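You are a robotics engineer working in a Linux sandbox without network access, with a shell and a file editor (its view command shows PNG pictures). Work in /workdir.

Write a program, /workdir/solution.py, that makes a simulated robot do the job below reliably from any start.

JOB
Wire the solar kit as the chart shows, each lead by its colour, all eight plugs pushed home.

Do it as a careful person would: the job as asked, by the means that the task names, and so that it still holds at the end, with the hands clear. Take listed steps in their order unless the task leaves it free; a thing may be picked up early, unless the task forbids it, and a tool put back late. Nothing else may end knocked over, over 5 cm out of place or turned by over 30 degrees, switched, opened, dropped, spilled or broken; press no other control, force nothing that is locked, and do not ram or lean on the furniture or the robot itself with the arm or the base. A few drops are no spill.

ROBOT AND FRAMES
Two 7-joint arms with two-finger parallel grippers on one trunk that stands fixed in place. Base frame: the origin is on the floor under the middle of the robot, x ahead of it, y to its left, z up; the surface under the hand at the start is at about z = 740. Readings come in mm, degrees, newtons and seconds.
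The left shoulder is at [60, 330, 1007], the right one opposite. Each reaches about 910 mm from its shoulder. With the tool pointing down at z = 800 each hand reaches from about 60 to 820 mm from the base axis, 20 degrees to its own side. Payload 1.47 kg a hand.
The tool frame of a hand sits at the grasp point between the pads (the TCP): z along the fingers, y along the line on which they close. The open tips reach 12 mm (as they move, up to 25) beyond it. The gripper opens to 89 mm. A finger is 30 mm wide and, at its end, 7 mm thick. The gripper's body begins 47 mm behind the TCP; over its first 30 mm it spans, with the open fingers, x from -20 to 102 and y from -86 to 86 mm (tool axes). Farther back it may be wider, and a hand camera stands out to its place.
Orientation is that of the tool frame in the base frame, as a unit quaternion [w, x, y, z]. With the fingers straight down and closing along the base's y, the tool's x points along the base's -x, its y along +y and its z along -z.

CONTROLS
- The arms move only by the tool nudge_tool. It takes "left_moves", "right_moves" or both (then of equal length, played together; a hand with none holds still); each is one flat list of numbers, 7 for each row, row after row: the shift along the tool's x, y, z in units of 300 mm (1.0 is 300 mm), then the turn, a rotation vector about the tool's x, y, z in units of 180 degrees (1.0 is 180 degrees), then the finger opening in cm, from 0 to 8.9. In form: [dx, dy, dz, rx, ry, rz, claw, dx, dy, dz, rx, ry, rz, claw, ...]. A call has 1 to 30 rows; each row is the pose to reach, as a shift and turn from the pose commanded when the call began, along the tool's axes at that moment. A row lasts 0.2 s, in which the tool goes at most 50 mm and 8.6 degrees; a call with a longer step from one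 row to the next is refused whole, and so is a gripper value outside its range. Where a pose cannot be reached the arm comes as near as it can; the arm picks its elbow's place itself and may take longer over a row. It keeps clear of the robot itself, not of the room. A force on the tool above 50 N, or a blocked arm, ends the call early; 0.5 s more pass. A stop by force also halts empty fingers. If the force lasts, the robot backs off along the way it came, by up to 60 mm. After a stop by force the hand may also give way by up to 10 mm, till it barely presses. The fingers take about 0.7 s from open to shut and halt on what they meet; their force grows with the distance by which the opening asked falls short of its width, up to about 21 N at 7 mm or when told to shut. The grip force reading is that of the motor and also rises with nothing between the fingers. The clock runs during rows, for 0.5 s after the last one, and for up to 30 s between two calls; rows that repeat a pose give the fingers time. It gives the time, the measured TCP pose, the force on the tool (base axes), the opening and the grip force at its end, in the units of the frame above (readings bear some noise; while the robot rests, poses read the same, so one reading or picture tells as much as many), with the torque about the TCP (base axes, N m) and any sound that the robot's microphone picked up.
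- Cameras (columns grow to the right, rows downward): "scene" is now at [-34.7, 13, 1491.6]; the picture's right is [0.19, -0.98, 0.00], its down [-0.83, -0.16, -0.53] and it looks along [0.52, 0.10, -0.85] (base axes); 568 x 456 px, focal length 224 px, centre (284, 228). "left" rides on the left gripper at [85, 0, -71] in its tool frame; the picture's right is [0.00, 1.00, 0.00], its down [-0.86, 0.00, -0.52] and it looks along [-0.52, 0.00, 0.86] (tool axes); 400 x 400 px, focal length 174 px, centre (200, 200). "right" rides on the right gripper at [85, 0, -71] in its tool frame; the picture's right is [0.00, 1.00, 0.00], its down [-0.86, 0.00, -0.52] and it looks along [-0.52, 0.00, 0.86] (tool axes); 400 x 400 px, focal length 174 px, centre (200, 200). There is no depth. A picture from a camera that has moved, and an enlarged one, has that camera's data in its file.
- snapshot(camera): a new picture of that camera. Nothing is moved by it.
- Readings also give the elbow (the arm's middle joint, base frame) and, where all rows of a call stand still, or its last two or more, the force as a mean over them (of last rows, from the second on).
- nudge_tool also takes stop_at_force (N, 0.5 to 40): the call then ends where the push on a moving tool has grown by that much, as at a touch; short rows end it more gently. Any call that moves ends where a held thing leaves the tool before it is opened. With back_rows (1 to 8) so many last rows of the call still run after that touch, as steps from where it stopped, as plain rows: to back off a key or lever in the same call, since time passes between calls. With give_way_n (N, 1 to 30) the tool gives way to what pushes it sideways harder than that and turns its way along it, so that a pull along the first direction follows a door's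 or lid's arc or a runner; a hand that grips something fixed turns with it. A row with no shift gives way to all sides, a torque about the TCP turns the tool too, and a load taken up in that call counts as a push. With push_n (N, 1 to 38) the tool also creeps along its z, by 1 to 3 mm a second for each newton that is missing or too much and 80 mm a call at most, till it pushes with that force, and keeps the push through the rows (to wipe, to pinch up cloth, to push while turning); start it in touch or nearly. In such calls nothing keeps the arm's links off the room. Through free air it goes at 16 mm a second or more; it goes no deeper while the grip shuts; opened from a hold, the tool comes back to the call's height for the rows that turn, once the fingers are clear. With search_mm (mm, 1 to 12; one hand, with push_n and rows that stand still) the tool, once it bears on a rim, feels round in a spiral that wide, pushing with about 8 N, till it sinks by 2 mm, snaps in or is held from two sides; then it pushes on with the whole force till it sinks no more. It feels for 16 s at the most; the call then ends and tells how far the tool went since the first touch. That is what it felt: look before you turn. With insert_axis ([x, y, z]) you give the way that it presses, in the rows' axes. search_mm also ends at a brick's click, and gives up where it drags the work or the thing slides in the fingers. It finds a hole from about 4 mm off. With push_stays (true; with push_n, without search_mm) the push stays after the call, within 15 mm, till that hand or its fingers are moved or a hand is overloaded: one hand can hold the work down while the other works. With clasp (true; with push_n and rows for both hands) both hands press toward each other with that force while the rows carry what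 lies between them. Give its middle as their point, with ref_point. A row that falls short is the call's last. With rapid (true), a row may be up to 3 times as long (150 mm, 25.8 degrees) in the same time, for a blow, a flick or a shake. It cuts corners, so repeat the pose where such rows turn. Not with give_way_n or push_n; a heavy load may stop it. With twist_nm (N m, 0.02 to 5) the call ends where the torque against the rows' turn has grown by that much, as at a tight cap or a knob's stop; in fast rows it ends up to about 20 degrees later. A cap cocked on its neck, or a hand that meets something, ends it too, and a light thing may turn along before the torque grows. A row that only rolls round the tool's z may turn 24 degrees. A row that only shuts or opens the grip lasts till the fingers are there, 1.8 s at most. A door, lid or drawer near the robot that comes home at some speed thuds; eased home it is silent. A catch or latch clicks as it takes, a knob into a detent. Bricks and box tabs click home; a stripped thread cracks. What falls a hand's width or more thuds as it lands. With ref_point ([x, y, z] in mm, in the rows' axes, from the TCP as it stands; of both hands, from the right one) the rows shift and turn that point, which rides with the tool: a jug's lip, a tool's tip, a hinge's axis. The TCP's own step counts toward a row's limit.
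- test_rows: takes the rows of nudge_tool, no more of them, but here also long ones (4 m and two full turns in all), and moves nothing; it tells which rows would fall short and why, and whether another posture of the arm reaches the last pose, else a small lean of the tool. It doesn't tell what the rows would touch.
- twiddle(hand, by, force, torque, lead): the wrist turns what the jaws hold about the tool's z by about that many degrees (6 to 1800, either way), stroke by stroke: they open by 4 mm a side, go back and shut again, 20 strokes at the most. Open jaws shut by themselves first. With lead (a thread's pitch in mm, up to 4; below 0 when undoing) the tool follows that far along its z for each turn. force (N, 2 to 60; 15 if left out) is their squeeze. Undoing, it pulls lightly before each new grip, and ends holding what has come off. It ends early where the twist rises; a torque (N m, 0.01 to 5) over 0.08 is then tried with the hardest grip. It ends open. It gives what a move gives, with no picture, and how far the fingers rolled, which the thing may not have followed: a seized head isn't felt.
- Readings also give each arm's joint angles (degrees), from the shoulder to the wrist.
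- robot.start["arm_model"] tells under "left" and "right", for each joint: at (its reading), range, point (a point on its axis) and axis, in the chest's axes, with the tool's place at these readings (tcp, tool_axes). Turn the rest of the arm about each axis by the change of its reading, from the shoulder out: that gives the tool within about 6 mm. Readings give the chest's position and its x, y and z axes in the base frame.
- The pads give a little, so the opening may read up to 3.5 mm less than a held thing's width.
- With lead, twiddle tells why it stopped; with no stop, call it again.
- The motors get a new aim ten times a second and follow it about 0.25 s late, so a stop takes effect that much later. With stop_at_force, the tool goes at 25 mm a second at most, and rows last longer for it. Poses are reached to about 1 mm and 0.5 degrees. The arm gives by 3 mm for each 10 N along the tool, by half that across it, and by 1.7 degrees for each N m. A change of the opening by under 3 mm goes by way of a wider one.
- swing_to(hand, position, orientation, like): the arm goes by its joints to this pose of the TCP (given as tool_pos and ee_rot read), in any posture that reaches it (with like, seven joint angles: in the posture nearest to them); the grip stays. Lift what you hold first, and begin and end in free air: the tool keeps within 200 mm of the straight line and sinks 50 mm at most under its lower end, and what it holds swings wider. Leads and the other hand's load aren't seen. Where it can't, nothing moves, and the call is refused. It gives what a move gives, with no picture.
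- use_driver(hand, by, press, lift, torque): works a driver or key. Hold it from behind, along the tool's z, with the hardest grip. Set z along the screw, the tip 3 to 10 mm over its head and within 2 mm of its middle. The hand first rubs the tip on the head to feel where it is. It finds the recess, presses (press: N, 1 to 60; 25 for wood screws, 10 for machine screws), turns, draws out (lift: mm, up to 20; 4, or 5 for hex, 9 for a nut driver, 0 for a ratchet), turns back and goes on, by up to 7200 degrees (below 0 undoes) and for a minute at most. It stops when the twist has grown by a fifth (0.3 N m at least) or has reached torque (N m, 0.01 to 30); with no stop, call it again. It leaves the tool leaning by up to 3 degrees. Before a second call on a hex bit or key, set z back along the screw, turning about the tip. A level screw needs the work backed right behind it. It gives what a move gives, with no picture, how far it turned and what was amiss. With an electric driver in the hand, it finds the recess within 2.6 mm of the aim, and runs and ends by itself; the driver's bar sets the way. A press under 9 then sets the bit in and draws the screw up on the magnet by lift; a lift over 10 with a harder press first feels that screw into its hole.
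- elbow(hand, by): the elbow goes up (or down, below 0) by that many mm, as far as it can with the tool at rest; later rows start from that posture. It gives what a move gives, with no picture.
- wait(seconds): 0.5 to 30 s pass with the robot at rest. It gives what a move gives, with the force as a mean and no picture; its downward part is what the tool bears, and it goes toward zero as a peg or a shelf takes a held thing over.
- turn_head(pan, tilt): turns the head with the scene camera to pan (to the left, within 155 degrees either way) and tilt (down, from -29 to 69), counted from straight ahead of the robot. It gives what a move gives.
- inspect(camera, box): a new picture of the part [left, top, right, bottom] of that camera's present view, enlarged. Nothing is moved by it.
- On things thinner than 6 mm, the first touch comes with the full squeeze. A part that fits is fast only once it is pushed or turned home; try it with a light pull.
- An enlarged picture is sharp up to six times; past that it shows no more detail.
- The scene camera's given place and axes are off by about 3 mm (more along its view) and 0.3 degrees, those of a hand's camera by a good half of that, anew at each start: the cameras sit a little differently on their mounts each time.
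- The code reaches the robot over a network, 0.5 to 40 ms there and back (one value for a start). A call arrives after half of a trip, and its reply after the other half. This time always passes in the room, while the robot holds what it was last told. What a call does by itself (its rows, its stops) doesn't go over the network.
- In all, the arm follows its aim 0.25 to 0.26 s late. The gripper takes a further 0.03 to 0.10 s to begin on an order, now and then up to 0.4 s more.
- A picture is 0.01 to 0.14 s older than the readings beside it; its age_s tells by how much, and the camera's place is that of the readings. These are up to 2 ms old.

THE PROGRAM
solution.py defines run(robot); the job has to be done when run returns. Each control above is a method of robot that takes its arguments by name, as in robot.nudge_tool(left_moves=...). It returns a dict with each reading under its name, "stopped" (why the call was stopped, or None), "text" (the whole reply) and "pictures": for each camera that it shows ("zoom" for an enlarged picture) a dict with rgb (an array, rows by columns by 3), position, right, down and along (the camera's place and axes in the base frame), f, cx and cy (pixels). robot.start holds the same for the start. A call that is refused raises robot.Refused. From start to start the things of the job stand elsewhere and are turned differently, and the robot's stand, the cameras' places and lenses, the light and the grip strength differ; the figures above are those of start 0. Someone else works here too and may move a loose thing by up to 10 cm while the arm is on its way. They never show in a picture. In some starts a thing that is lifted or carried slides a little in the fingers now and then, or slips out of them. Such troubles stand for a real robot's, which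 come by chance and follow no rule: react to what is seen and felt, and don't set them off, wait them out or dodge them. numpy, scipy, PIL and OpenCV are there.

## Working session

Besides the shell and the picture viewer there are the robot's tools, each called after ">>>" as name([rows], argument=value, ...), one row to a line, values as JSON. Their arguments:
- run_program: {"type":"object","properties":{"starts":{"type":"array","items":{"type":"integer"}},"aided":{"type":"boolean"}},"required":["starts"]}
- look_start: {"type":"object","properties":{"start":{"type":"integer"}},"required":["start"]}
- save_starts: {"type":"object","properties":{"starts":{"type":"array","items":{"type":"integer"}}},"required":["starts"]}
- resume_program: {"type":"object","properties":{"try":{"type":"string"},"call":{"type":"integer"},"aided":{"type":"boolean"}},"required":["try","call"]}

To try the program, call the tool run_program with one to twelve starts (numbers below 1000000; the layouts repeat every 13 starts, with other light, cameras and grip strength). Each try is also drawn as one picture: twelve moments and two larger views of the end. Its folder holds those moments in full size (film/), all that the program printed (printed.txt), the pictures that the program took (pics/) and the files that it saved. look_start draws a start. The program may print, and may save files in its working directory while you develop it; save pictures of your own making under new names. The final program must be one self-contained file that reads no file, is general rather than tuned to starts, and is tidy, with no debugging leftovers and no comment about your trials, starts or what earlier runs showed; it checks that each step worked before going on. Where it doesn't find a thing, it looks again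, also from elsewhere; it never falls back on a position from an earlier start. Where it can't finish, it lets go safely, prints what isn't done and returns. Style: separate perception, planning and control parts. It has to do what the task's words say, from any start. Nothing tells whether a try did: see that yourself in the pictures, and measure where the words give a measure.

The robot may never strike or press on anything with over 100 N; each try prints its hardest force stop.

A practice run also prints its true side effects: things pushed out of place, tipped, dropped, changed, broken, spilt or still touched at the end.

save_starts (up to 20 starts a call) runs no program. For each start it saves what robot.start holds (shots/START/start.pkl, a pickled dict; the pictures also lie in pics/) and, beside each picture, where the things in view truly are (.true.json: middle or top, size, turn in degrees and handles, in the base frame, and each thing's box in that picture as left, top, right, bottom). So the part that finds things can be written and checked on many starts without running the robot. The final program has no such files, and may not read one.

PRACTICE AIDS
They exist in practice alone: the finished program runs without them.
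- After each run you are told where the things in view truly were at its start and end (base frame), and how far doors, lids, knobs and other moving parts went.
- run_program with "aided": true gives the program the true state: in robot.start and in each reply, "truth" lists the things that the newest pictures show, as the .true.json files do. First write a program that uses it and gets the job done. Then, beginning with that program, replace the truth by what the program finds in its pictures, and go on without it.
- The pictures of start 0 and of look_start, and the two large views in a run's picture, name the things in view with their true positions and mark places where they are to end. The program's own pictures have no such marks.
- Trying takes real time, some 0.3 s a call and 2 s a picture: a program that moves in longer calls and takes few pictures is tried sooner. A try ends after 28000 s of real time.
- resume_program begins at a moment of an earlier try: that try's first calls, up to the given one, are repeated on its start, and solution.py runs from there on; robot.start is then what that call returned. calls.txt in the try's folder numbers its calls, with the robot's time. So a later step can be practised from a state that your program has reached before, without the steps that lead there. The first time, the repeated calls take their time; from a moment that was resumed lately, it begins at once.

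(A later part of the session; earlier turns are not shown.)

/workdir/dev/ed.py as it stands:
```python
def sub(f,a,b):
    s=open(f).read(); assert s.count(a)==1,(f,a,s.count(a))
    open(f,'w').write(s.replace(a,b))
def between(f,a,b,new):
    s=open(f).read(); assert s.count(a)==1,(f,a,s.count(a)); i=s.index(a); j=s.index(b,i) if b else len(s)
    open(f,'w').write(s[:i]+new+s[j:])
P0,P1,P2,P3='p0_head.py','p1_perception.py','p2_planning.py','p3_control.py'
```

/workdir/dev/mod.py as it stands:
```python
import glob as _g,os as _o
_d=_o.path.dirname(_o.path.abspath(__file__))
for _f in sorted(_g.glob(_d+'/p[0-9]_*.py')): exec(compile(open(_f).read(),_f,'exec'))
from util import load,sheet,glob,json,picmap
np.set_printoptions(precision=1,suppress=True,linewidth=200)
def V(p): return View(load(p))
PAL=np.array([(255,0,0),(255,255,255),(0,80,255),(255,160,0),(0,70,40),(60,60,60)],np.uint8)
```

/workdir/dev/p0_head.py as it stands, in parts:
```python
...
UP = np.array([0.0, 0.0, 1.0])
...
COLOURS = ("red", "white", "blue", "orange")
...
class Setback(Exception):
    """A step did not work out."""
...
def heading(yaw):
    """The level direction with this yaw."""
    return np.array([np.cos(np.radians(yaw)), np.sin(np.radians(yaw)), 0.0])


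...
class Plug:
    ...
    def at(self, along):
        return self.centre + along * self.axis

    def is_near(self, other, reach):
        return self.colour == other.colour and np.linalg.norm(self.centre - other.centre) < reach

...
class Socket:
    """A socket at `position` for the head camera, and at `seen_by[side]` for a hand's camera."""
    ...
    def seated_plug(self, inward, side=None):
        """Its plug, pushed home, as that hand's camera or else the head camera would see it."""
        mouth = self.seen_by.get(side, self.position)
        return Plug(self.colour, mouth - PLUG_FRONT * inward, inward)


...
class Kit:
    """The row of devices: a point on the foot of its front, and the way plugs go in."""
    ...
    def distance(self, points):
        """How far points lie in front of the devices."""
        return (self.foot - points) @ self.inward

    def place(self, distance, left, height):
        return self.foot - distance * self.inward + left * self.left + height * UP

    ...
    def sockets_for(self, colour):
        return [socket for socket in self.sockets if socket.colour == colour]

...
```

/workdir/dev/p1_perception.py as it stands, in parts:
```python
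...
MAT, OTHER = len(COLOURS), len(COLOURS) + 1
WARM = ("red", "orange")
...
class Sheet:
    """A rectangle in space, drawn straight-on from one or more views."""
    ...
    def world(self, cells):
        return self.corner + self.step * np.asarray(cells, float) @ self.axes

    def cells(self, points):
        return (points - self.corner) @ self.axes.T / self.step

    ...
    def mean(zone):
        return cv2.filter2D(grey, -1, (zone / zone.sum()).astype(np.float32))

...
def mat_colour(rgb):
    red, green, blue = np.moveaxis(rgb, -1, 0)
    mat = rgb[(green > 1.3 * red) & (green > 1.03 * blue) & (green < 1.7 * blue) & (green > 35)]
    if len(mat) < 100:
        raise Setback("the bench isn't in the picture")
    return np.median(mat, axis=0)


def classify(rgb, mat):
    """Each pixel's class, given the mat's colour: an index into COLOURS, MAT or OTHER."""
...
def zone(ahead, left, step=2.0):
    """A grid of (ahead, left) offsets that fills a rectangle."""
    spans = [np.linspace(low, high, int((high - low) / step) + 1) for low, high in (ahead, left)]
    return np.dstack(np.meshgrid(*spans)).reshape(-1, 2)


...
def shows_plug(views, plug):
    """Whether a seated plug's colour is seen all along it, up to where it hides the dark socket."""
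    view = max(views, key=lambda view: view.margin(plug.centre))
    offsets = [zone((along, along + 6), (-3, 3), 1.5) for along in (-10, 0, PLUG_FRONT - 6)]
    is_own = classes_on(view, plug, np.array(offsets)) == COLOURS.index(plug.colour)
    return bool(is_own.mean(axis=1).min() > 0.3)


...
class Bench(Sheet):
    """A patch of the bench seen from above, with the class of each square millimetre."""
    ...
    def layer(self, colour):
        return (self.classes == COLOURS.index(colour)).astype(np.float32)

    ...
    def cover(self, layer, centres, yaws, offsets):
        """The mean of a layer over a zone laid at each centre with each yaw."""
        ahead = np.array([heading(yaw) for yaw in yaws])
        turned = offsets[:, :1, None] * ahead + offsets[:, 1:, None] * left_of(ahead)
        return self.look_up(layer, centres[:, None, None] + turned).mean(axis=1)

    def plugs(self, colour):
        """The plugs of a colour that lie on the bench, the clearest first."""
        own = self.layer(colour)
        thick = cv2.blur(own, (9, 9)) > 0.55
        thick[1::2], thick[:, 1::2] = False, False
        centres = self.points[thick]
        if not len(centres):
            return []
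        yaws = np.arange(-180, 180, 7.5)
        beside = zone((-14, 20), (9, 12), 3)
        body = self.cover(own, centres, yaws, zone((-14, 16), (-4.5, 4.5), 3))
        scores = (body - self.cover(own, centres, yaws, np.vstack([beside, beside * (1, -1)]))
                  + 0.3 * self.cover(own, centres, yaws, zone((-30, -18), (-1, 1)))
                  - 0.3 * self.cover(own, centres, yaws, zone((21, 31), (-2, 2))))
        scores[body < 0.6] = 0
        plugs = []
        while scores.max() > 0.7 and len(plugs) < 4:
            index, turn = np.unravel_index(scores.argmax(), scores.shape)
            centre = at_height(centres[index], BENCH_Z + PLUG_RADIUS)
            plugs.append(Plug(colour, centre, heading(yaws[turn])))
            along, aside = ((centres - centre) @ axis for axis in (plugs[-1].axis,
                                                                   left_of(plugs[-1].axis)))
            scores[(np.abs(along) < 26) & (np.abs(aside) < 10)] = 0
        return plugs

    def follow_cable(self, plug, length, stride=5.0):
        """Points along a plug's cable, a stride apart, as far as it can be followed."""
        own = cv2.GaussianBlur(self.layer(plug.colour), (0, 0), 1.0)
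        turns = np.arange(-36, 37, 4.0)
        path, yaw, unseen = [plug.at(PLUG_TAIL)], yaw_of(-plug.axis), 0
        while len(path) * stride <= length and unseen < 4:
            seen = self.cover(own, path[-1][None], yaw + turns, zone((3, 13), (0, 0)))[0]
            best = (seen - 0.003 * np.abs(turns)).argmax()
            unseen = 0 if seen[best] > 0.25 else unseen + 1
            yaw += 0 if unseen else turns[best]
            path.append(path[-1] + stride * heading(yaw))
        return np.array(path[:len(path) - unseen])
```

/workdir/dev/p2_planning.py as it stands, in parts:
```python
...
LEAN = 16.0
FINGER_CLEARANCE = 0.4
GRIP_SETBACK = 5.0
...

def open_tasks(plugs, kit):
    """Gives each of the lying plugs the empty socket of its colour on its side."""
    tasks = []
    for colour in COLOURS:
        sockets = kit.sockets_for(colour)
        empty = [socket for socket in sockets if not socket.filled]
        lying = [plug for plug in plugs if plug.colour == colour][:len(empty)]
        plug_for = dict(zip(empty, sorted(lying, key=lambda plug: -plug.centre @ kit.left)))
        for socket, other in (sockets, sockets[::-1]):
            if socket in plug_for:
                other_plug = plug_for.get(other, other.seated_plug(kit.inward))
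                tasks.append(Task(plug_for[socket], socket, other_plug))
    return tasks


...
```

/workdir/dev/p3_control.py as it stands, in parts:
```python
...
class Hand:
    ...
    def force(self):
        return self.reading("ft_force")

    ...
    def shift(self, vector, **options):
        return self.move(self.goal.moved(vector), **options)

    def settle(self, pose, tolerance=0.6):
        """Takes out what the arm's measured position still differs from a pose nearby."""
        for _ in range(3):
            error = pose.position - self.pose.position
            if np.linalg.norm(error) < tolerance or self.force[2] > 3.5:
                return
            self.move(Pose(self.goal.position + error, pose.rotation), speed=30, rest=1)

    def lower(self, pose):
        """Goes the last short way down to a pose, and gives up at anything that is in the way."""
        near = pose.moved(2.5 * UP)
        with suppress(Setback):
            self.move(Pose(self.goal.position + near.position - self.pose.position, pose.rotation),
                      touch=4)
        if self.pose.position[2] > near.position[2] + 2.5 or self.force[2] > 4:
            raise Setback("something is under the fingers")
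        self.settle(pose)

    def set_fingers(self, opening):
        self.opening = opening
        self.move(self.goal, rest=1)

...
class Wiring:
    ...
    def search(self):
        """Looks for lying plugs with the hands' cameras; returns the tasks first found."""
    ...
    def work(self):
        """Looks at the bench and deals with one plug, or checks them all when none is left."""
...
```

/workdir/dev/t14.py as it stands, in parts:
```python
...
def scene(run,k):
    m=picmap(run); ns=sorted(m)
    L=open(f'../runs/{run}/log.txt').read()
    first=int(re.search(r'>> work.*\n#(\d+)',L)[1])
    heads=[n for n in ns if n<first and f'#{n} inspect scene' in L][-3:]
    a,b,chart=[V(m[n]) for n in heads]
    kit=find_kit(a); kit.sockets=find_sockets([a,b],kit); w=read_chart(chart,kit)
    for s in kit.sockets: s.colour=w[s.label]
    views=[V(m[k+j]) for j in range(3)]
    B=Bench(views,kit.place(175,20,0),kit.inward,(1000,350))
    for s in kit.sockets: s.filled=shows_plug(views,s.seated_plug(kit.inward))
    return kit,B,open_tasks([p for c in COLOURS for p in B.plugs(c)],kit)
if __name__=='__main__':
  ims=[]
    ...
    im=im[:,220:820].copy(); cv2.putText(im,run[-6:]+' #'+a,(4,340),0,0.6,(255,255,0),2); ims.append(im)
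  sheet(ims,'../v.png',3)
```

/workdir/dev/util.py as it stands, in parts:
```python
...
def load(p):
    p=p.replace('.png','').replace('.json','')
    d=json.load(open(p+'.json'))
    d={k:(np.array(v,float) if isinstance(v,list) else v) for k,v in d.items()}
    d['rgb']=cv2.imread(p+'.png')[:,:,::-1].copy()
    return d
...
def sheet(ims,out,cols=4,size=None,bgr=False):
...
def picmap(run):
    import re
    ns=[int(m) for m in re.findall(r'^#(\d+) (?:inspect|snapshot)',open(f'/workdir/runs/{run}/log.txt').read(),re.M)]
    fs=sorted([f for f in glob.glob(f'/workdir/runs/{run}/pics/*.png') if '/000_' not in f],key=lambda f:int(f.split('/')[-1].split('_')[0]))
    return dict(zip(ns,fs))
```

View /workdir/v.png

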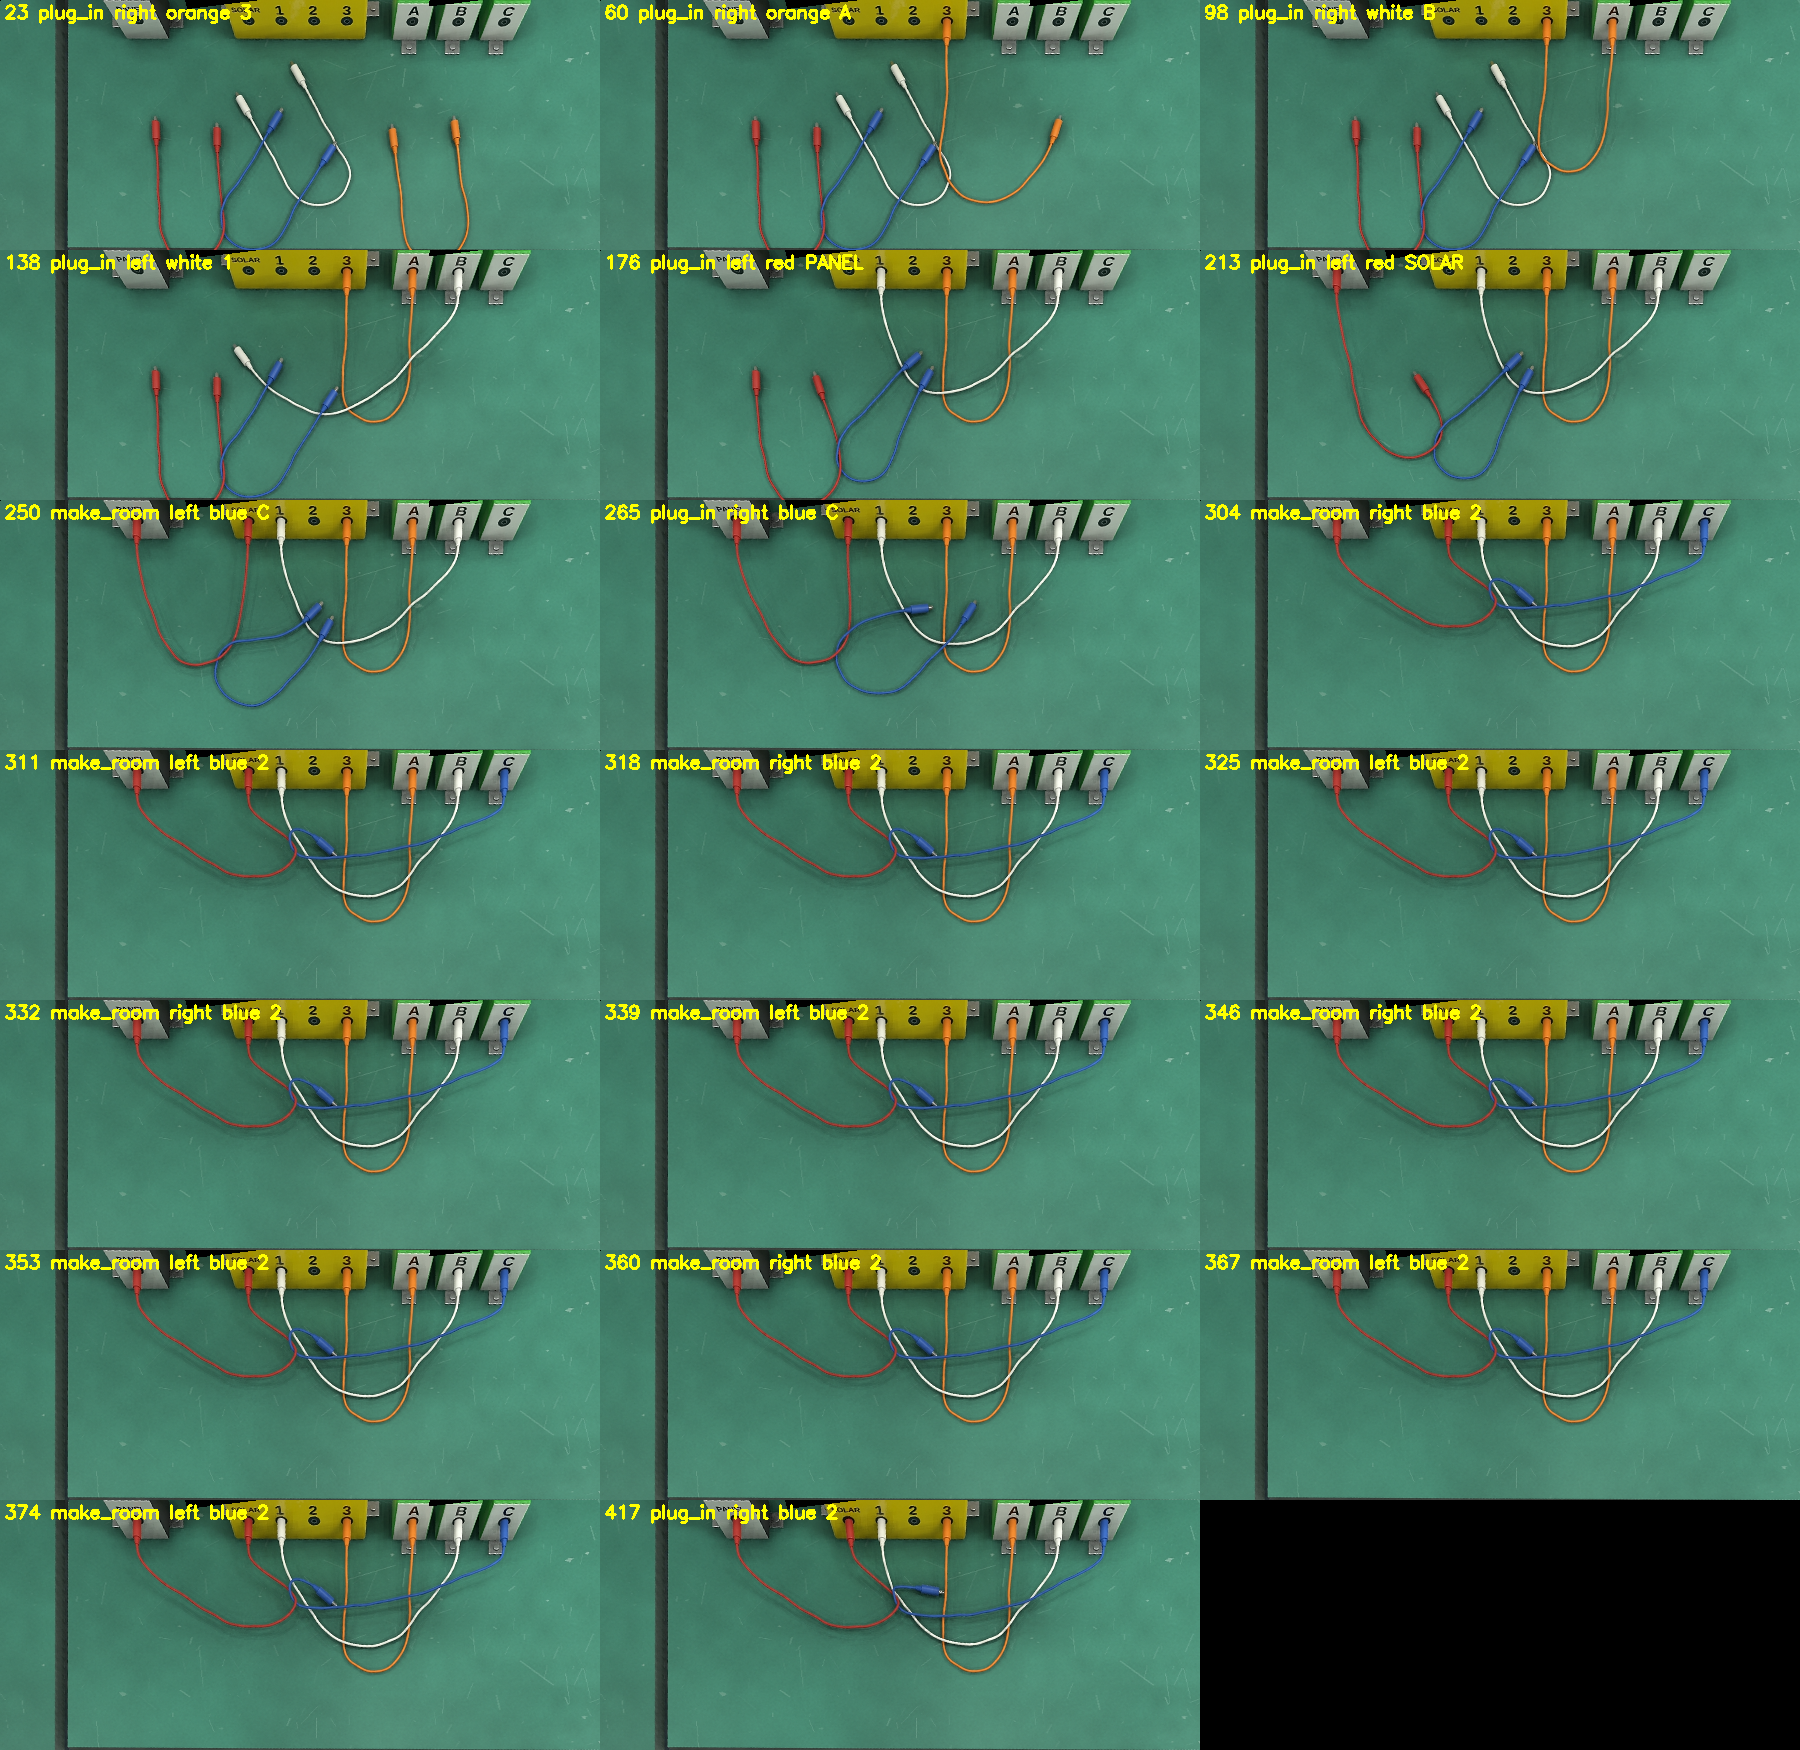

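```bash
cd /workdir/dev; cat > /tmp/e4.py <<'E'
import sys; sys.path.insert(0,'.')
from ed import *
sub(P2,'''def open_tasks(plugs, kit):''','''def is_seated(plug, kit):
    """Whether a plug that seems to lie at the foot of the devices is one in a socket above."""
    seated = [socket.seated_plug(kit.inward) for socket in kit.sockets if socket.filled]
    return kit.distance(plug.centre) < 20 and any(plug.is_near(other, 60) for other in seated)


def open_tasks(plugs, kit):''')
sub(P2,'''        lying = [plug for plug in plugs if plug.colour == colour][:len(empty)]
        plug_for = dict(zip(empty, sorted(lying, key=lambda plug: -plug.centre @ kit.left)))
''','''        lying = [plug for plug in plugs if plug.colour == colour and not is_seated(plug, kit)]
        lying = sorted(lying[:len(empty)], key=lambda plug: -plug.centre @ kit.left)
        plug_for = dict(zip(empty, lying))
''')
sub(P2,"FINGER_CLEARANCE = 0.4","FINGER_CLEARANCE = 0.9")
sub(P3,'''            raise Setback("something is under the fingers")
        self.settle(pose)
''','''            raise Setback("something is under the fingers")
        self.settle(pose)
        # Closing fingers reach a little farther, so they must not rest on the bench.
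        if self.force[2] > 1.8:
            self.shift(0.8 * UP, rest=1)
''')
E
python /tmp/e4.py
cat > t21.py <<'E'
from t14 import *
import pickle
from multiprocessing import Pool
# cache of all surveys: bench rgb + kit, and count of tasks against empty sockets
def one(d):
    run=d.split('/')[-1]; L=open(d+'/log.txt').read(); out=[]
    ks=[int(x) for x in re.findall(r'>> work.*\n#(\d+) inspect',L)]
    kit=scene(run,ks[0])[0]; m=picmap(run)
    for k in ks:
        views=[V(m[k+j]) for j in range(3)]
        B=Bench(views,kit.place(175,20,0),kit.inward,(1000,350))
        for s in kit.sockets: s.filled=shows_plug(views,s.seated_plug(kit.inward))
        for c in COLOURS:
            P=[p for p in B.plugs(c) if not is_seated(p,kit)]; n=sum(not s.filled for s in kit.sockets_for(c))
            if len(P)!=n:
                im=B.rgb.astype(np.uint8).copy()
                for p in P: cv2.arrowedLine(im,*[tuple(int(v) for v in B.cells(p.at(a))) for a in (-15,25)],(255,0,255),1)
                im=im[:,200:850].copy(); cv2.putText(im,'%s #%d %s %d/%d'%(run[1:3]+run[9:],k,c,len(P),n),(4,340),0,0.6,(255,255,0),2)
                out.append((run,k,c,len(P),n,im))
    return len(ks),out
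if __name__=='__main__':
    R=Pool(4).map(one,sorted(d for a in sys.argv[1:] for d in glob.glob('../runs/%s*'%a)))
    O=[o for _,r in R for o in r]; print(sum(n for n,_ in R),'surveys',len(O),'mismatch')
    seen=set();ims=[]
    for o in O:
        key=(o[0],o[2],o[3],o[4])
        if key not in seen: seen.add(key); ims.append(o[5]); print(key,[x[1] for x in O if (x[0],x[2],x[3],x[4])==key])
    sheet(ims[:18],'../v.png',3)
E
nproc; time python t21.py 011 013 014
```

```text
2
601 surveys 886 mismatch
('011_start0', 'red', 4, 2) [8, 45, 90, 126, 147, 163, 200, 238, 259, 315, 357, 417, 438, 471]
('011_start0', 'white', 4, 2) [8]
('011_start0', 'white', 3, 1) [45, 90]
('011_start0', 'blue', 1, 2) [90]
('011_start0', 'orange', 4, 2) [90]
('011_start0', 'white', 3, 0) [126, 147, 163, 200, 238, 259, 315, 357, 438, 471, 511, 545]
('011_start0', 'orange', 3, 2) [147, 200]
('011_start0', 'white', 2, 0) [417]
('011_start1', 'white', 4, 2) [8, 45, 84, 125, 138, 171, 193, 213, 246, 257, 266, 283, 298, 314, 323, 332, 348, 383, 399]
('011_start1', 'orange', 3, 2) [8, 45]
('011_start1', 'red', 3, 2) [193]
('011_start1', 'red', 4, 2) [213]
('011_start1', 'red', 2, 1) [298, 314, 323, 332, 348, 383, 446, 455]
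('011_start1', 'blue', 2, 1) [348]
('011_start1', 'white', 4, 1) [433, 446, 455, 470, 501, 516]
('011_start1', 'white', 4, 0) [549]
('011_start10', 'white', 4, 2) [8, 30, 52, 91, 148, 165]
('011_start10', 'orange', 4, 2) [8]
('011_start10', 'orange', 3, 2) [30, 52]
('011_start10', 'orange', 2, 1) [148, 165, 205, 243, 286, 326, 333, 340, 379, 390]
('011_start10', 'white', 3, 1) [205, 243, 286, 326, 333, 340, 357, 368, 379, 390, 406]
('011_start10', 'white', 2, 0) [442, 452, 469, 479, 490, 501, 512, 526, 540, 578, 592, 629]
('011_start2', 'white', 4, 2) [8, 45, 81, 102]
('011_start2', 'orange', 4, 2) [8, 45]
('011_start2', 'white', 3, 1) [135, 184, 222, 229, 252, 326]
('011_start2', 'blue', 0, 1) [135, 270]
('011_start2', 'white', 4, 1) [173, 270, 289, 307]
('011_start2', 'red', 2, 1) [252, 307, 326, 359, 375, 413]
('011_start2', 'white', 2, 0) [359, 375, 429, 469]
('011_start2', 'white', 3, 0) [413]
('011_start3', 'white', 4, 2) [8]
('011_start3', 'white', 3, 1) [49, 88, 126, 148, 184, 207, 241, 284, 305, 438, 453, 491, 540]
('011_start3', 'orange', 3, 2) [148, 305]
('011_start3', 'white', 4, 1) [341, 357, 372, 387, 404, 421, 476, 509, 524, 557]
('011_start3', 'orange', 2, 1) [491, 608, 636, 671]
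('011_start3', 'white', 2, 0) [594, 643, 657, 664, 671, 685, 692, 699, 720, 748, 755]
('011_start3', 'blue', 2, 1) [594, 615, 622, 692, 706]
('011_start3', 'white', 3, 0) [601, 608, 615, 622, 629, 636, 650, 678, 706, 713, 727, 734, 741, 762, 769]
('011_start4', 'white', 4, 2) [8, 47, 84, 125]
('011_start4', 'white', 3, 1) [159, 197, 257, 274, 313, 320, 327, 334, 341, 348, 355, 369, 376, 390, 397, 404, 411, 418, 425, 432, 439, 446, 453, 460, 467, 474, 481, 488, 495, 502, 509, 516, 523, 530, 537, 544, 551, 558, 565, 572, 579, 593, 600]
('011_start4', 'white', 4, 1) [362, 383, 586]
('011_start5', 'white', 4, 2) [8, 29, 64, 86, 103, 143]
('011_start5', 'red', 3, 2) [29, 64, 86, 183, 220, 241]
('011_start5', 'blue', 2, 1) [64, 86, 103]
('011_start5', 'orange', 3, 2) [86, 103, 143, 183]
('011_start5', 'white', 4, 1) [183, 220, 241, 280, 297, 333, 349, 361, 372]
('011_start5', 'orange', 2, 1) [220, 241, 280, 297]
('011_start5', 'red', 2, 1) [333]
('011_start5', 'white', 3, 0) [409, 426, 464]
('011_start7', 'white', 4, 2) [8, 47, 86]
('011_start7', 'blue', 3, 2) [47, 86, 123, 145]
('011_start7', 'white', 3, 1) [123, 145, 164, 198, 235, 270, 315, 355, 365, 387]
('011_start7', 'orange', 3, 1) [270, 315, 355, 365, 440, 459]
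('011_start7', 'orange', 2, 1) [387, 467, 476, 491, 500, 514]
('011_start7', 'white', 3, 0) [440, 459, 467, 476, 491, 500, 514, 531, 568]
('011_start7', 'orange', 1, 0) [568]
('011_start8', 'red', 3, 2) [8, 46, 66, 100, 144]
('011_start8', 'white', 4, 2) [8, 46, 66, 100, 123, 144]
('011_start8', 'orange', 3, 2) [8]
('011_start8', 'red', 4, 2) [123, 177]
('011_start8', 'white', 3, 1) [177, 216, 256, 272, 309, 326]
('011_start8', 'white', 2, 0) [364]
('011_start8', 'white', 3, 0) [378, 416]
('011_start9', 'white', 4, 2) [8, 46, 82]
('011_start9', 'red', 3, 2) [82]
('011_start9', 'white', 3, 1) [121]
('011_start9', 'white', 3, 0) [161, 199, 298, 313, 351]
('011_start9', 'red', 2, 1) [199]
('011_start9', 'white', 2, 0) [238, 277]
('013_start26', 'red', 4, 2) [13, 50, 87, 127]
('013_start26', 'white', 4, 2) [13]
('013_start26', 'white', 3, 1) [50, 87, 127, 167, 204, 243, 286, 329]
('013_start26', 'blue', 3, 2) [50]
('013_start26', 'orange', 2, 1) [87, 367, 381, 402, 409, 416, 423, 430, 437, 444, 451, 479, 507, 528, 535, 549, 556, 563, 592, 607, 614, 621]
('013_start26', 'orange', 2, 0) [127, 167, 204]
('013_start26', 'white', 2, 0) [367, 374, 381, 388, 395, 402, 409, 416, 423, 430, 437, 444, 451, 458, 465, 472, 479, 486, 493, 500, 507, 514, 521, 528, 535, 542, 549, 556, 563, 570, 577, 614, 621, 628, 682]
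('013_start26', 'orange', 3, 1) [374, 388, 395, 458, 465, 472, 486, 493, 500, 514, 521, 542, 570, 577, 628, 645, 652, 659, 666, 682]
('013_start26', 'white', 3, 0) [592, 607, 645, 652, 659, 666]
('013_start27', 'white', 4, 2) [13, 50, 92]
('013_start27', 'blue', 3, 2) [13]
('013_start27', 'red', 3, 2) [50]
('013_start27', 'blue', 2, 1) [92, 165, 176]
('013_start27', 'orange', 2, 1) [92]
('013_start27', 'white', 3, 1) [125, 165, 176, 215, 293, 307, 322]
('013_start27', 'white', 4, 1) [253]
('013_start27', 'white', 3, 0) [361]
('013_start28', 'white', 4, 2) [13]
('013_start28', 'orange', 4, 2) [13, 53, 91, 126, 164, 200]
('013_start28', 'red', 3, 2) [53]
('013_start28', 'white', 3, 1) [53, 91, 126, 164]
('013_start28', 'blue', 2, 1) [91]
('013_start28', 'red', 2, 1) [126, 164, 200, 239]
('013_start28', 'white', 3, 0) [200, 239, 253, 291, 307, 345]
('013_start28', 'orange', 2, 1) [307]
('013_start29', 'white', 4, 2) [13]
('013_start29', 'blue', 3, 2) [13, 52]
('013_start29', 'orange', 3, 2) [13]
('013_start29', 'white', 4, 1) [52, 91, 128, 166]
('013_start29', 'red', 3, 2) [128, 203]
('013_start29', 'orange', 2, 1) [128, 203, 242, 277]
('013_start29', 'white', 3, 0) [203, 242, 277, 318]
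('013_start30', 'red', 3, 2) [13, 86, 123, 159]
('013_start30', 'white', 4, 2) [13]
('013_start30', 'blue', 3, 2) [13, 47, 86]
('013_start30', 'white', 3, 1) [47, 86, 123]
('013_start30', 'white', 3, 0) [159, 196, 235, 251, 288, 304, 341]
('013_start31', 'red', 3, 2) [13, 47, 83, 123, 242]
('013_start31', 'white', 4, 2) [13]
('013_start31', 'white', 3, 1) [47, 83, 123, 163]
('013_start31', 'red', 4, 2) [163, 202]
('013_start31', 'white', 2, 0) [202]
('013_start31', 'white', 3, 0) [242, 282, 320]
('013_start32', 'white', 4, 2) [13]
('013_start32', 'blue', 3, 2) [13, 48]
('013_start32', 'white', 3, 1) [48, 83, 119, 156, 193, 234]
('013_start32', 'white', 3, 0) [273, 288, 326]
('013_start33', 'red', 3, 2) [13]
('013_start33', 'white', 4, 2) [13, 48, 88]
('013_start33', 'orange', 4, 2) [13, 48, 88, 122, 161]
('013_start33', 'white', 3, 1) [122, 161, 197]
('013_start33', 'blue', 2, 1) [161]
('013_start33', 'white', 3, 0) [236, 311]
('013_start33', 'white', 2, 0) [274]
('013_start34', 'red', 3, 2) [13, 52, 88, 126]
('013_start34', 'white', 4, 2) [13, 52, 88]
('013_start34', 'orange', 3, 2) [13]
('013_start34', 'white', 4, 1) [126]
('013_start34', 'red', 4, 2) [160]
('013_start34', 'white', 3, 0) [160, 196, 234, 251, 289]
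('013_start34', 'blue', 3, 2) [160, 196]
('013_start34', 'white', 2, 0) [305, 320, 335, 370]
('013_start35', 'white', 4, 2) [13, 52, 91]
('013_start35', 'orange', 3, 2) [91]
('013_start35', 'white', 3, 1) [126, 164, 205, 240, 275, 289, 306, 320, 335, 350, 366, 382, 398, 414, 428, 445, 459, 469, 485, 500, 516, 531, 548, 586, 603]
('013_start35', 'orange', 2, 1) [164]
('013_start35', 'red', 3, 2) [205]
('013_start35', 'red', 2, 1) [531]
('013_start35', 'white', 3, 0) [643]
('013_start36', 'white', 4, 2) [13]
('013_start36', 'blue', 3, 2) [13, 48, 86, 123]
('013_start36', 'orange', 3, 2) [13]
('013_start36', 'white', 3, 1) [48, 86, 123, 164, 200, 238, 275, 289, 305, 321]
('013_start36', 'orange', 3, 1) [86]
('013_start36', 'orange', 2, 0) [123, 164, 238, 275, 289, 305, 321, 360]
('013_start36', 'orange', 1, 0) [200]
('013_start36', 'white', 3, 0) [360]
('013_start37', 'white', 4, 2) [13]
('013_start37', 'white', 3, 1) [48, 87, 124, 165]
('013_start37', 'blue', 3, 2) [48]
('013_start37', 'orange', 2, 1) [165, 277]
('013_start37', 'white', 3, 0) [203, 241, 277, 315]
('014_start193032', 'white', 4, 2) [23, 60, 98]
('014_start193032', 'orange', 4, 2) [23]
('014_start193032', 'white', 3, 1) [138]
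('014_start193032', 'red', 4, 2) [176]
('014_start193032', 'white', 2, 0) [176, 213, 250, 265, 311, 332, 367, 456]
('014_start193032', 'blue', 3, 2) [176]
('014_start193032', 'white', 3, 0) [304, 318, 325, 339, 346, 353, 360, 374, 417]
('014_start420275', 'white', 4, 2) [13]
('014_start420275', 'white', 3, 1) [46, 82, 120, 159]
('014_start420275', 'blue', 3, 2) [46]
('014_start420275', 'white', 2, 0) [195, 233, 250, 285, 319]
('014_start424494', 'red', 3, 2) [13]
('014_start424494', 'white', 4, 2) [13, 49, 86, 125, 164]
('014_start424494', 'blue', 2, 1) [49]
('014_start424494', 'white', 4, 1) [203, 220]
('014_start424494', 'white', 3, 0) [253, 292, 330]
('014_start435383', 'red', 4, 2) [13, 49, 91, 131, 166, 179]
('014_start435383', 'white', 4, 2) [13, 49, 91]
('014_start435383', 'orange', 3, 2) [13]
('014_start435383', 'white', 4, 1) [131]
('014_start435383', 'white', 3, 0) [166, 257, 297, 345]
('014_start435383', 'white', 2, 0) [179, 219, 312]
('014_start49546', 'white', 4, 2) [13, 52]
('014_start49546', 'blue', 3, 2) [13]
('014_start49546', 'red', 3, 2) [52, 223, 262]
('014_start49546', 'white', 4, 1) [93, 107]
('014_start49546', 'white', 3, 1) [147]
('014_start49546', 'white', 2, 0) [185]
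('014_start49546', 'white', 3, 0) [223, 262, 302, 337]
('014_start611040', 'white', 4, 2) [13, 55, 92, 133, 170, 181, 221, 257]
('014_start611040', 'orange', 2, 1) [55]
('014_start611040', 'white', 4, 1) [294, 304, 313, 329]
('014_start611040', 'white', 3, 0) [364]
('014_start633642', 'white', 4, 2) [13, 52, 112, 173, 212]
('014_start633642', 'blue', 3, 2) [13]
('014_start633642', 'orange', 3, 2) [13, 112]
('014_start633642', 'orange', 2, 1) [173]
('014_start633642', 'white', 3, 1) [251]
('014_start633642', 'white', 3, 0) [287]
('014_start633642', 'red', 2, 1) [326]
('014_start633642', 'white', 2, 0) [326, 362]
('014_start648920', 'white', 4, 2) [13, 51, 91, 104, 143]
('014_start648920', 'blue', 4, 2) [13]
('014_start648920', 'orange', 3, 2) [51, 183, 197, 289]
('014_start648920', 'orange', 4, 2) [91, 104, 143, 232]
('014_start648920', 'white', 4, 1) [183, 197]
('014_start648920', 'white', 2, 0) [232, 248, 289, 373, 411]
('014_start648920', 'white', 3, 0) [306, 322, 337]
('014_start793524', 'white', 4, 2) [13, 53, 88]
('014_start793524', 'orange', 2, 1) [53]
('014_start793524', 'white', 3, 1) [119]
('014_start793524', 'white', 2, 0) [159, 194, 231, 242, 257, 272, 310, 348]
('014_start793524', 'blue', 3, 2) [242]
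('014_start793524', 'blue', 4, 2) [257]
('014_start799393', 'white', 4, 2) [13, 50, 89]
('014_start799393', 'orange', 4, 2) [13]
('014_start799393', 'blue', 3, 2) [50]
('014_start799393', 'orange', 2, 1) [50]
('014_start799393', 'white', 3, 1) [124, 161]
('014_start799393', 'white', 2, 0) [201, 239, 277, 314]
('014_start88484', 'white', 4, 2) [13, 51, 89, 128, 164]
('014_start88484', 'blue', 4, 2) [13]
('014_start88484', 'orange', 3, 2) [13]
('014_start88484', 'blue', 2, 1) [51]
('014_start88484', 'orange', 2, 1) [128]
('014_start88484', 'white', 3, 1) [202]
('014_start88484', 'white', 2, 0) [237, 289]
('014_start88484', 'white', 1, 0) [275, 326]
('014_start903281', 'white', 4, 2) [13, 52, 91]
('014_start903281', 'orange', 3, 2) [13]
('014_start903281', 'white', 3, 1) [125]
('014_start903281', 'white', 3, 0) [163, 297, 392, 406, 420, 450, 464, 478, 506, 537, 596, 611, 648]
('014_start903281', 'blue', 1, 2) [163]
('014_start903281', 'white', 2, 0) [204, 243, 282, 313, 328, 343, 359, 376, 435, 492, 521, 551, 565, 581]
real	3m43.087s
user	6m34.175s
sys	0m23.043s
```

```bash
cd /workdir/dev; mkdir -p /tmp/cache; cat > t22.py <<'E'
from t14 import *
import pickle,copy
from multiprocessing import Pool
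def one(d):
    run=d.split('/')[-1]; L=open(d+'/log.txt').read(); out=[];last=None
    ks=[int(x) for x in re.findall(r'>> work.*\n#(\d+) inspect',L)]
    kit=scene(run,ks[0])[0]; m=picmap(run)
    for k in ks:
        views=[V(m[k+j]) for j in range(3)]
        B=Bench(views,kit.place(175,20,0),kit.inward,(1000,350))
        for s in kit.sockets: s.filled=shows_plug(views,s.seated_plug(kit.inward))
        if last is not None and (B.classes!=last).mean()<0.012: continue
        last=B.classes
        g=re.search(r'#%d inspect scene\n      truth (.*)'%(k+1),L)
        out.append(dict(run=run,k=k,rgb=B.rgb.round().astype(np.uint8),classes=B.classes,corner=B.corner,axes=B.axes,foot=kit.foot,inward=kit.inward,sockets=[(s.label,s.position,s.colour,s.filled) for s in kit.sockets],truth=g and g[1]))
    pickle.dump(out,open('/tmp/cache/%s.pkl'%run,'wb')); return len(out)
if __name__=='__main__':
    print(Pool(2).map(one,sorted(d for a in sys.argv[1:] for d in glob.glob('../runs/%s*'%a))))
E
time python t22.py 011 013 014
cat > cache.py <<'E'
from mod import *
import pickle
def surveys(pat='*'):
    for f in sorted(glob.glob('/tmp/cache/%s.pkl'%pat)):
        for o in pickle.load(open(f,'rb')):
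            B=Bench.__new__(Bench); B.corner,B.axes,B.step,B.rgb,B.classes=o['corner'],o['axes'],1.0,o['rgb'],o['classes']
            c,r=np.meshgrid(np.arange(1000),np.arange(350)); B.points=B.world(np.dstack([c,r]))
            kit=Kit(o['foot'],o['inward'],[Socket(l,p,c,filled=f) for l,p,c,f in o['sockets']])
            yield o,kit,B
E
cat > t23.py <<'E'
from cache import *
import inspect,textwrap,sys
src=open('p1_perception.py').read(); a=src.index('    def plugs('); b=src.index('    def follow_cable')
code=textwrap.dedent(src[a:b]).replace("heading(yaws[turn])))\n","heading(yaws[turn])));plugs[-1].score=scores.max()\n").replace('scores.max() > 0.7','scores.max() > 0.55')
exec(code); Bench.plugs=plugs
A=[];R=[];miss=[]
def crop(B,p,t):
    S=cv2.getRectSubPix(B.rgb,(80,80),tuple(map(float,B.cells(p.centre)))); S=cv2.resize(S,(160,160),interpolation=cv2.INTER_CUBIC)
    d=B.cells(p.at(35))-B.cells(p.centre); cv2.circle(S,tuple(int(v) for v in 80+2*d),3,(255,0,255),-1)
    cv2.putText(S,t,(2,12),0,0.42,(255,255,0),1); cv2.putText(S,'%s %.2f'%(p.colour,p.score),(2,155),0,0.5,(255,255,0),1); return S
for o,kit,B in surveys():
    for c in COLOURS:
        n=sum(not s.filled for s in kit.sockets_for(c))
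        if not n: continue
        P=[p for p in B.plugs(c) if not is_seated(p,kit)]; t='%s #%d'%(o['run'][1:3]+' '+o['run'][9:],o['k'])
        if len(P)<n: miss.append((t,c))
        A+=[(p.score,crop(B,p,t),t[:-4]) for p in P[:n]]; R+=[(p.score,crop(B,p,t),t[:-4]) for p in P[n:]]
A.sort(key=lambda x:x[0]);R.sort(key=lambda x:-x[0])
print(len(A),np.percentile([a[0] for a in A],[1,5,25,50,90]).round(2).tolist(),len(R),np.percentile([a[0] for a in R],[50,75,95,99]).round(2).tolist(),miss)
def uniq(L,n):
    out=[];cnt={}
    for s,im,t in L:
        cnt[t]=cnt.get(t,0)+1
        if cnt[t]<=2: out.append(im)
    return out[:n]
sheet(uniq(A,33)+uniq(R,22),'../v.png',11)
E
time python t23.py
```

```text
[15, 19, 16, 16, 21, 9, 14, 18, 15, 9, 13, 11, 11, 9, 11, 9, 9, 9, 12, 21, 12, 9, 11, 9, 10, 10, 10, 10, 8, 14, 11, 9, 10, 15]
1511 [0.9, 1.13, 1.25, 1.28, 1.3] 1119 [0.8, 0.91, 1.02, 1.06] [('11 0 #90', 'blue'), ('11 2 #270', 'blue')]
real	2m9.299s
user	3m5.470s
sys	0m10.543s

real	1m43.069s
user	1m34.460s
sys	0m6.542s
```

View /workdir/v.png

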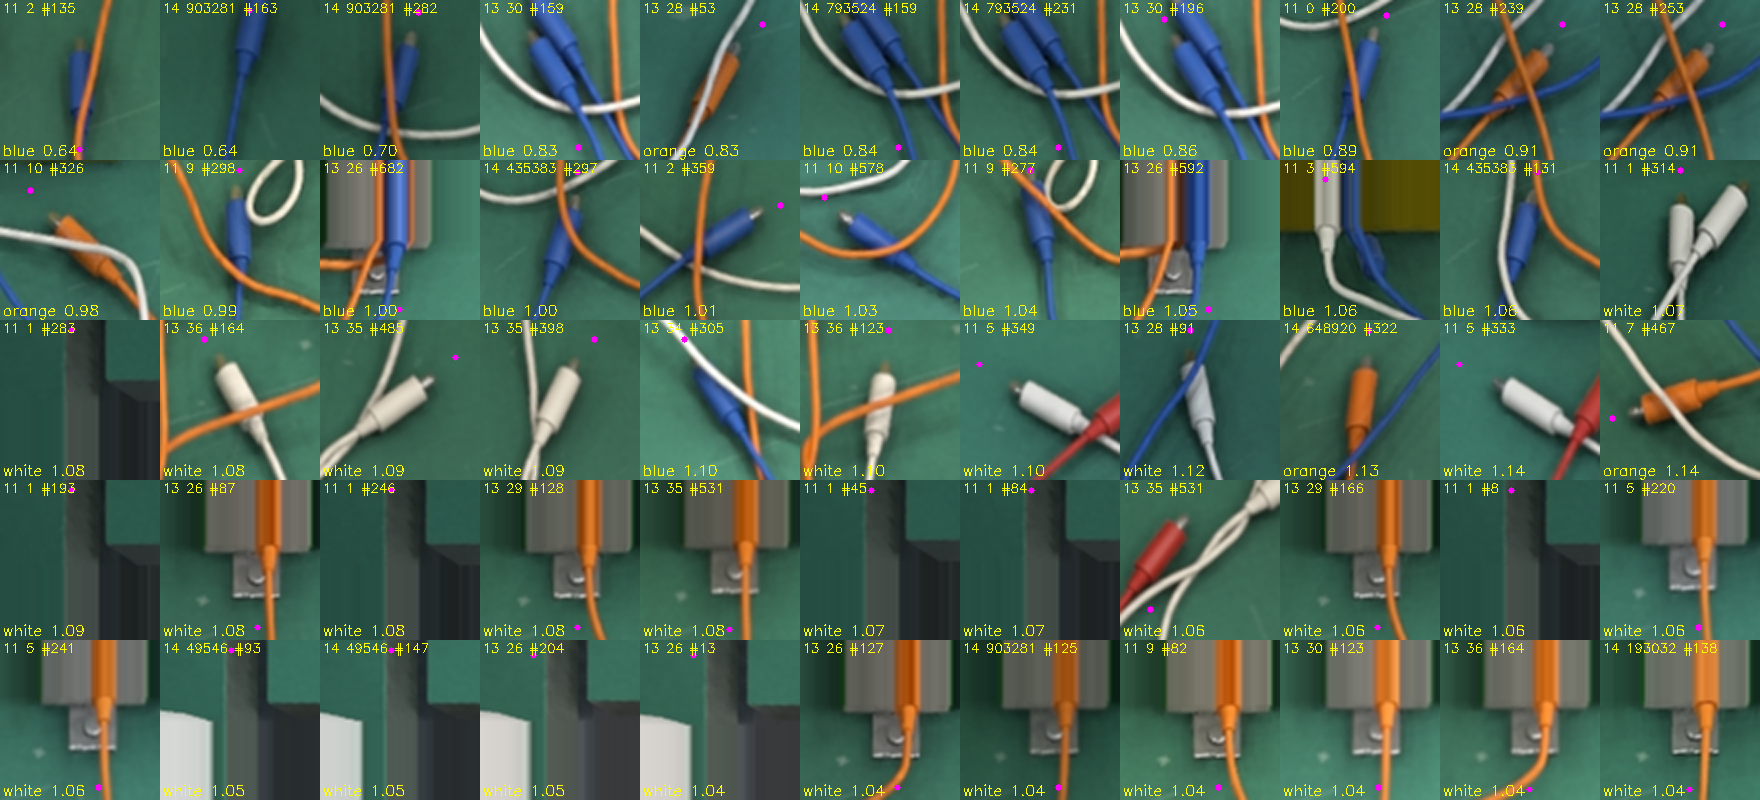

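```bash
cd /workdir/dev; cat > /tmp/e5.py <<'E'
import sys; sys.path.insert(0,'.')
from ed import *
between(P1,'''        mat = mat_colour(self.rgb)
        self.classes = classify''','''    def layer(self''','''        mat = mat_colour(self.rgb)
        self.classes = classify(self.rgb, mat)
        # Where red or orange blurs into the green mat, the mix is a dull grey.
        warm = sum(self.layer(colour) for colour in WARM) > 0
        grey = (self.classes == OTHER) | (self.layer("white") > 0)
        grey &= self.rgb[..., 1] < 1.2 * mat[1]
        self.classes[grey] = np.where(ndimage.binary_dilation(warm, iterations=3), MAT, OTHER)[grey]

''')
between(P1,'''        own = self.layer(colour)
        thick =''','''        plugs = []
        while scores''','''        own = self.layer(colour)
        thick = cv2.blur(own, (9, 9)) > 0.45
        thick[1::2], thick[:, 1::2] = False, False
        centres = self.points[thick]
        if not len(centres):
            return []
        # Other leads may hide a part of the plug.
        likely = np.maximum(own, 0.6 * (self.classes < MAT))
        yaws = np.arange(-180, 180, 7.5)
        beside = zone((-14, 20), (9, 12), 3)
        body = self.cover(likely, centres, yaws, zone((-14, 16), (-4.5, 4.5), 3))
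        scores = (body - self.cover(own, centres, yaws, np.vstack([beside, beside * (1, -1)]))
                  + 0.3 * self.cover(likely, centres, yaws, zone((-30, -18), (-1, 1)))
                  - 0.3 * self.cover(own, centres, yaws, zone((21, 31), (-2, 2))))
        scores[body < 0.65] = 0
''')
E
python /tmp/e5.py; cat > cache.py <<'E'
from mod import *
import pickle
def surveys(pat='*'):
    for f in sorted(glob.glob('/tmp/cache/%s.pkl'%pat)):
        for o in pickle.load(open(f,'rb')):
            def fake(self,*a):
                self.corner,self.axes,self.step,self.rgb=o['corner'],o['axes'],1.0,o['rgb'].astype(np.float32)
                c,r=np.meshgrid(np.arange(1000),np.arange(350)); self.points=self.world(np.dstack([c,r]))
            keep=Sheet.__init__; Sheet.__init__=fake
            B=Bench([],o['foot'],o['inward'],(1000,350)); Sheet.__init__=keep
            kit=Kit(o['foot'],o['inward'],[Socket(l,p,c,filled=f) for l,p,c,f in o['sockets']])
            yield o,kit,B
E
sed -i "s/cv2.getRectSubPix(B.rgb,/cv2.getRectSubPix(B.rgb.astype(np.uint8),/" t23.py; time python t23.py
```

```text
1513 [1.0, 1.12, 1.23, 1.28, 1.3] 579 [0.71, 0.78, 0.92, 0.96] []
real	2m18.775s
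user	2m7.688s
sys	0m8.536s
```

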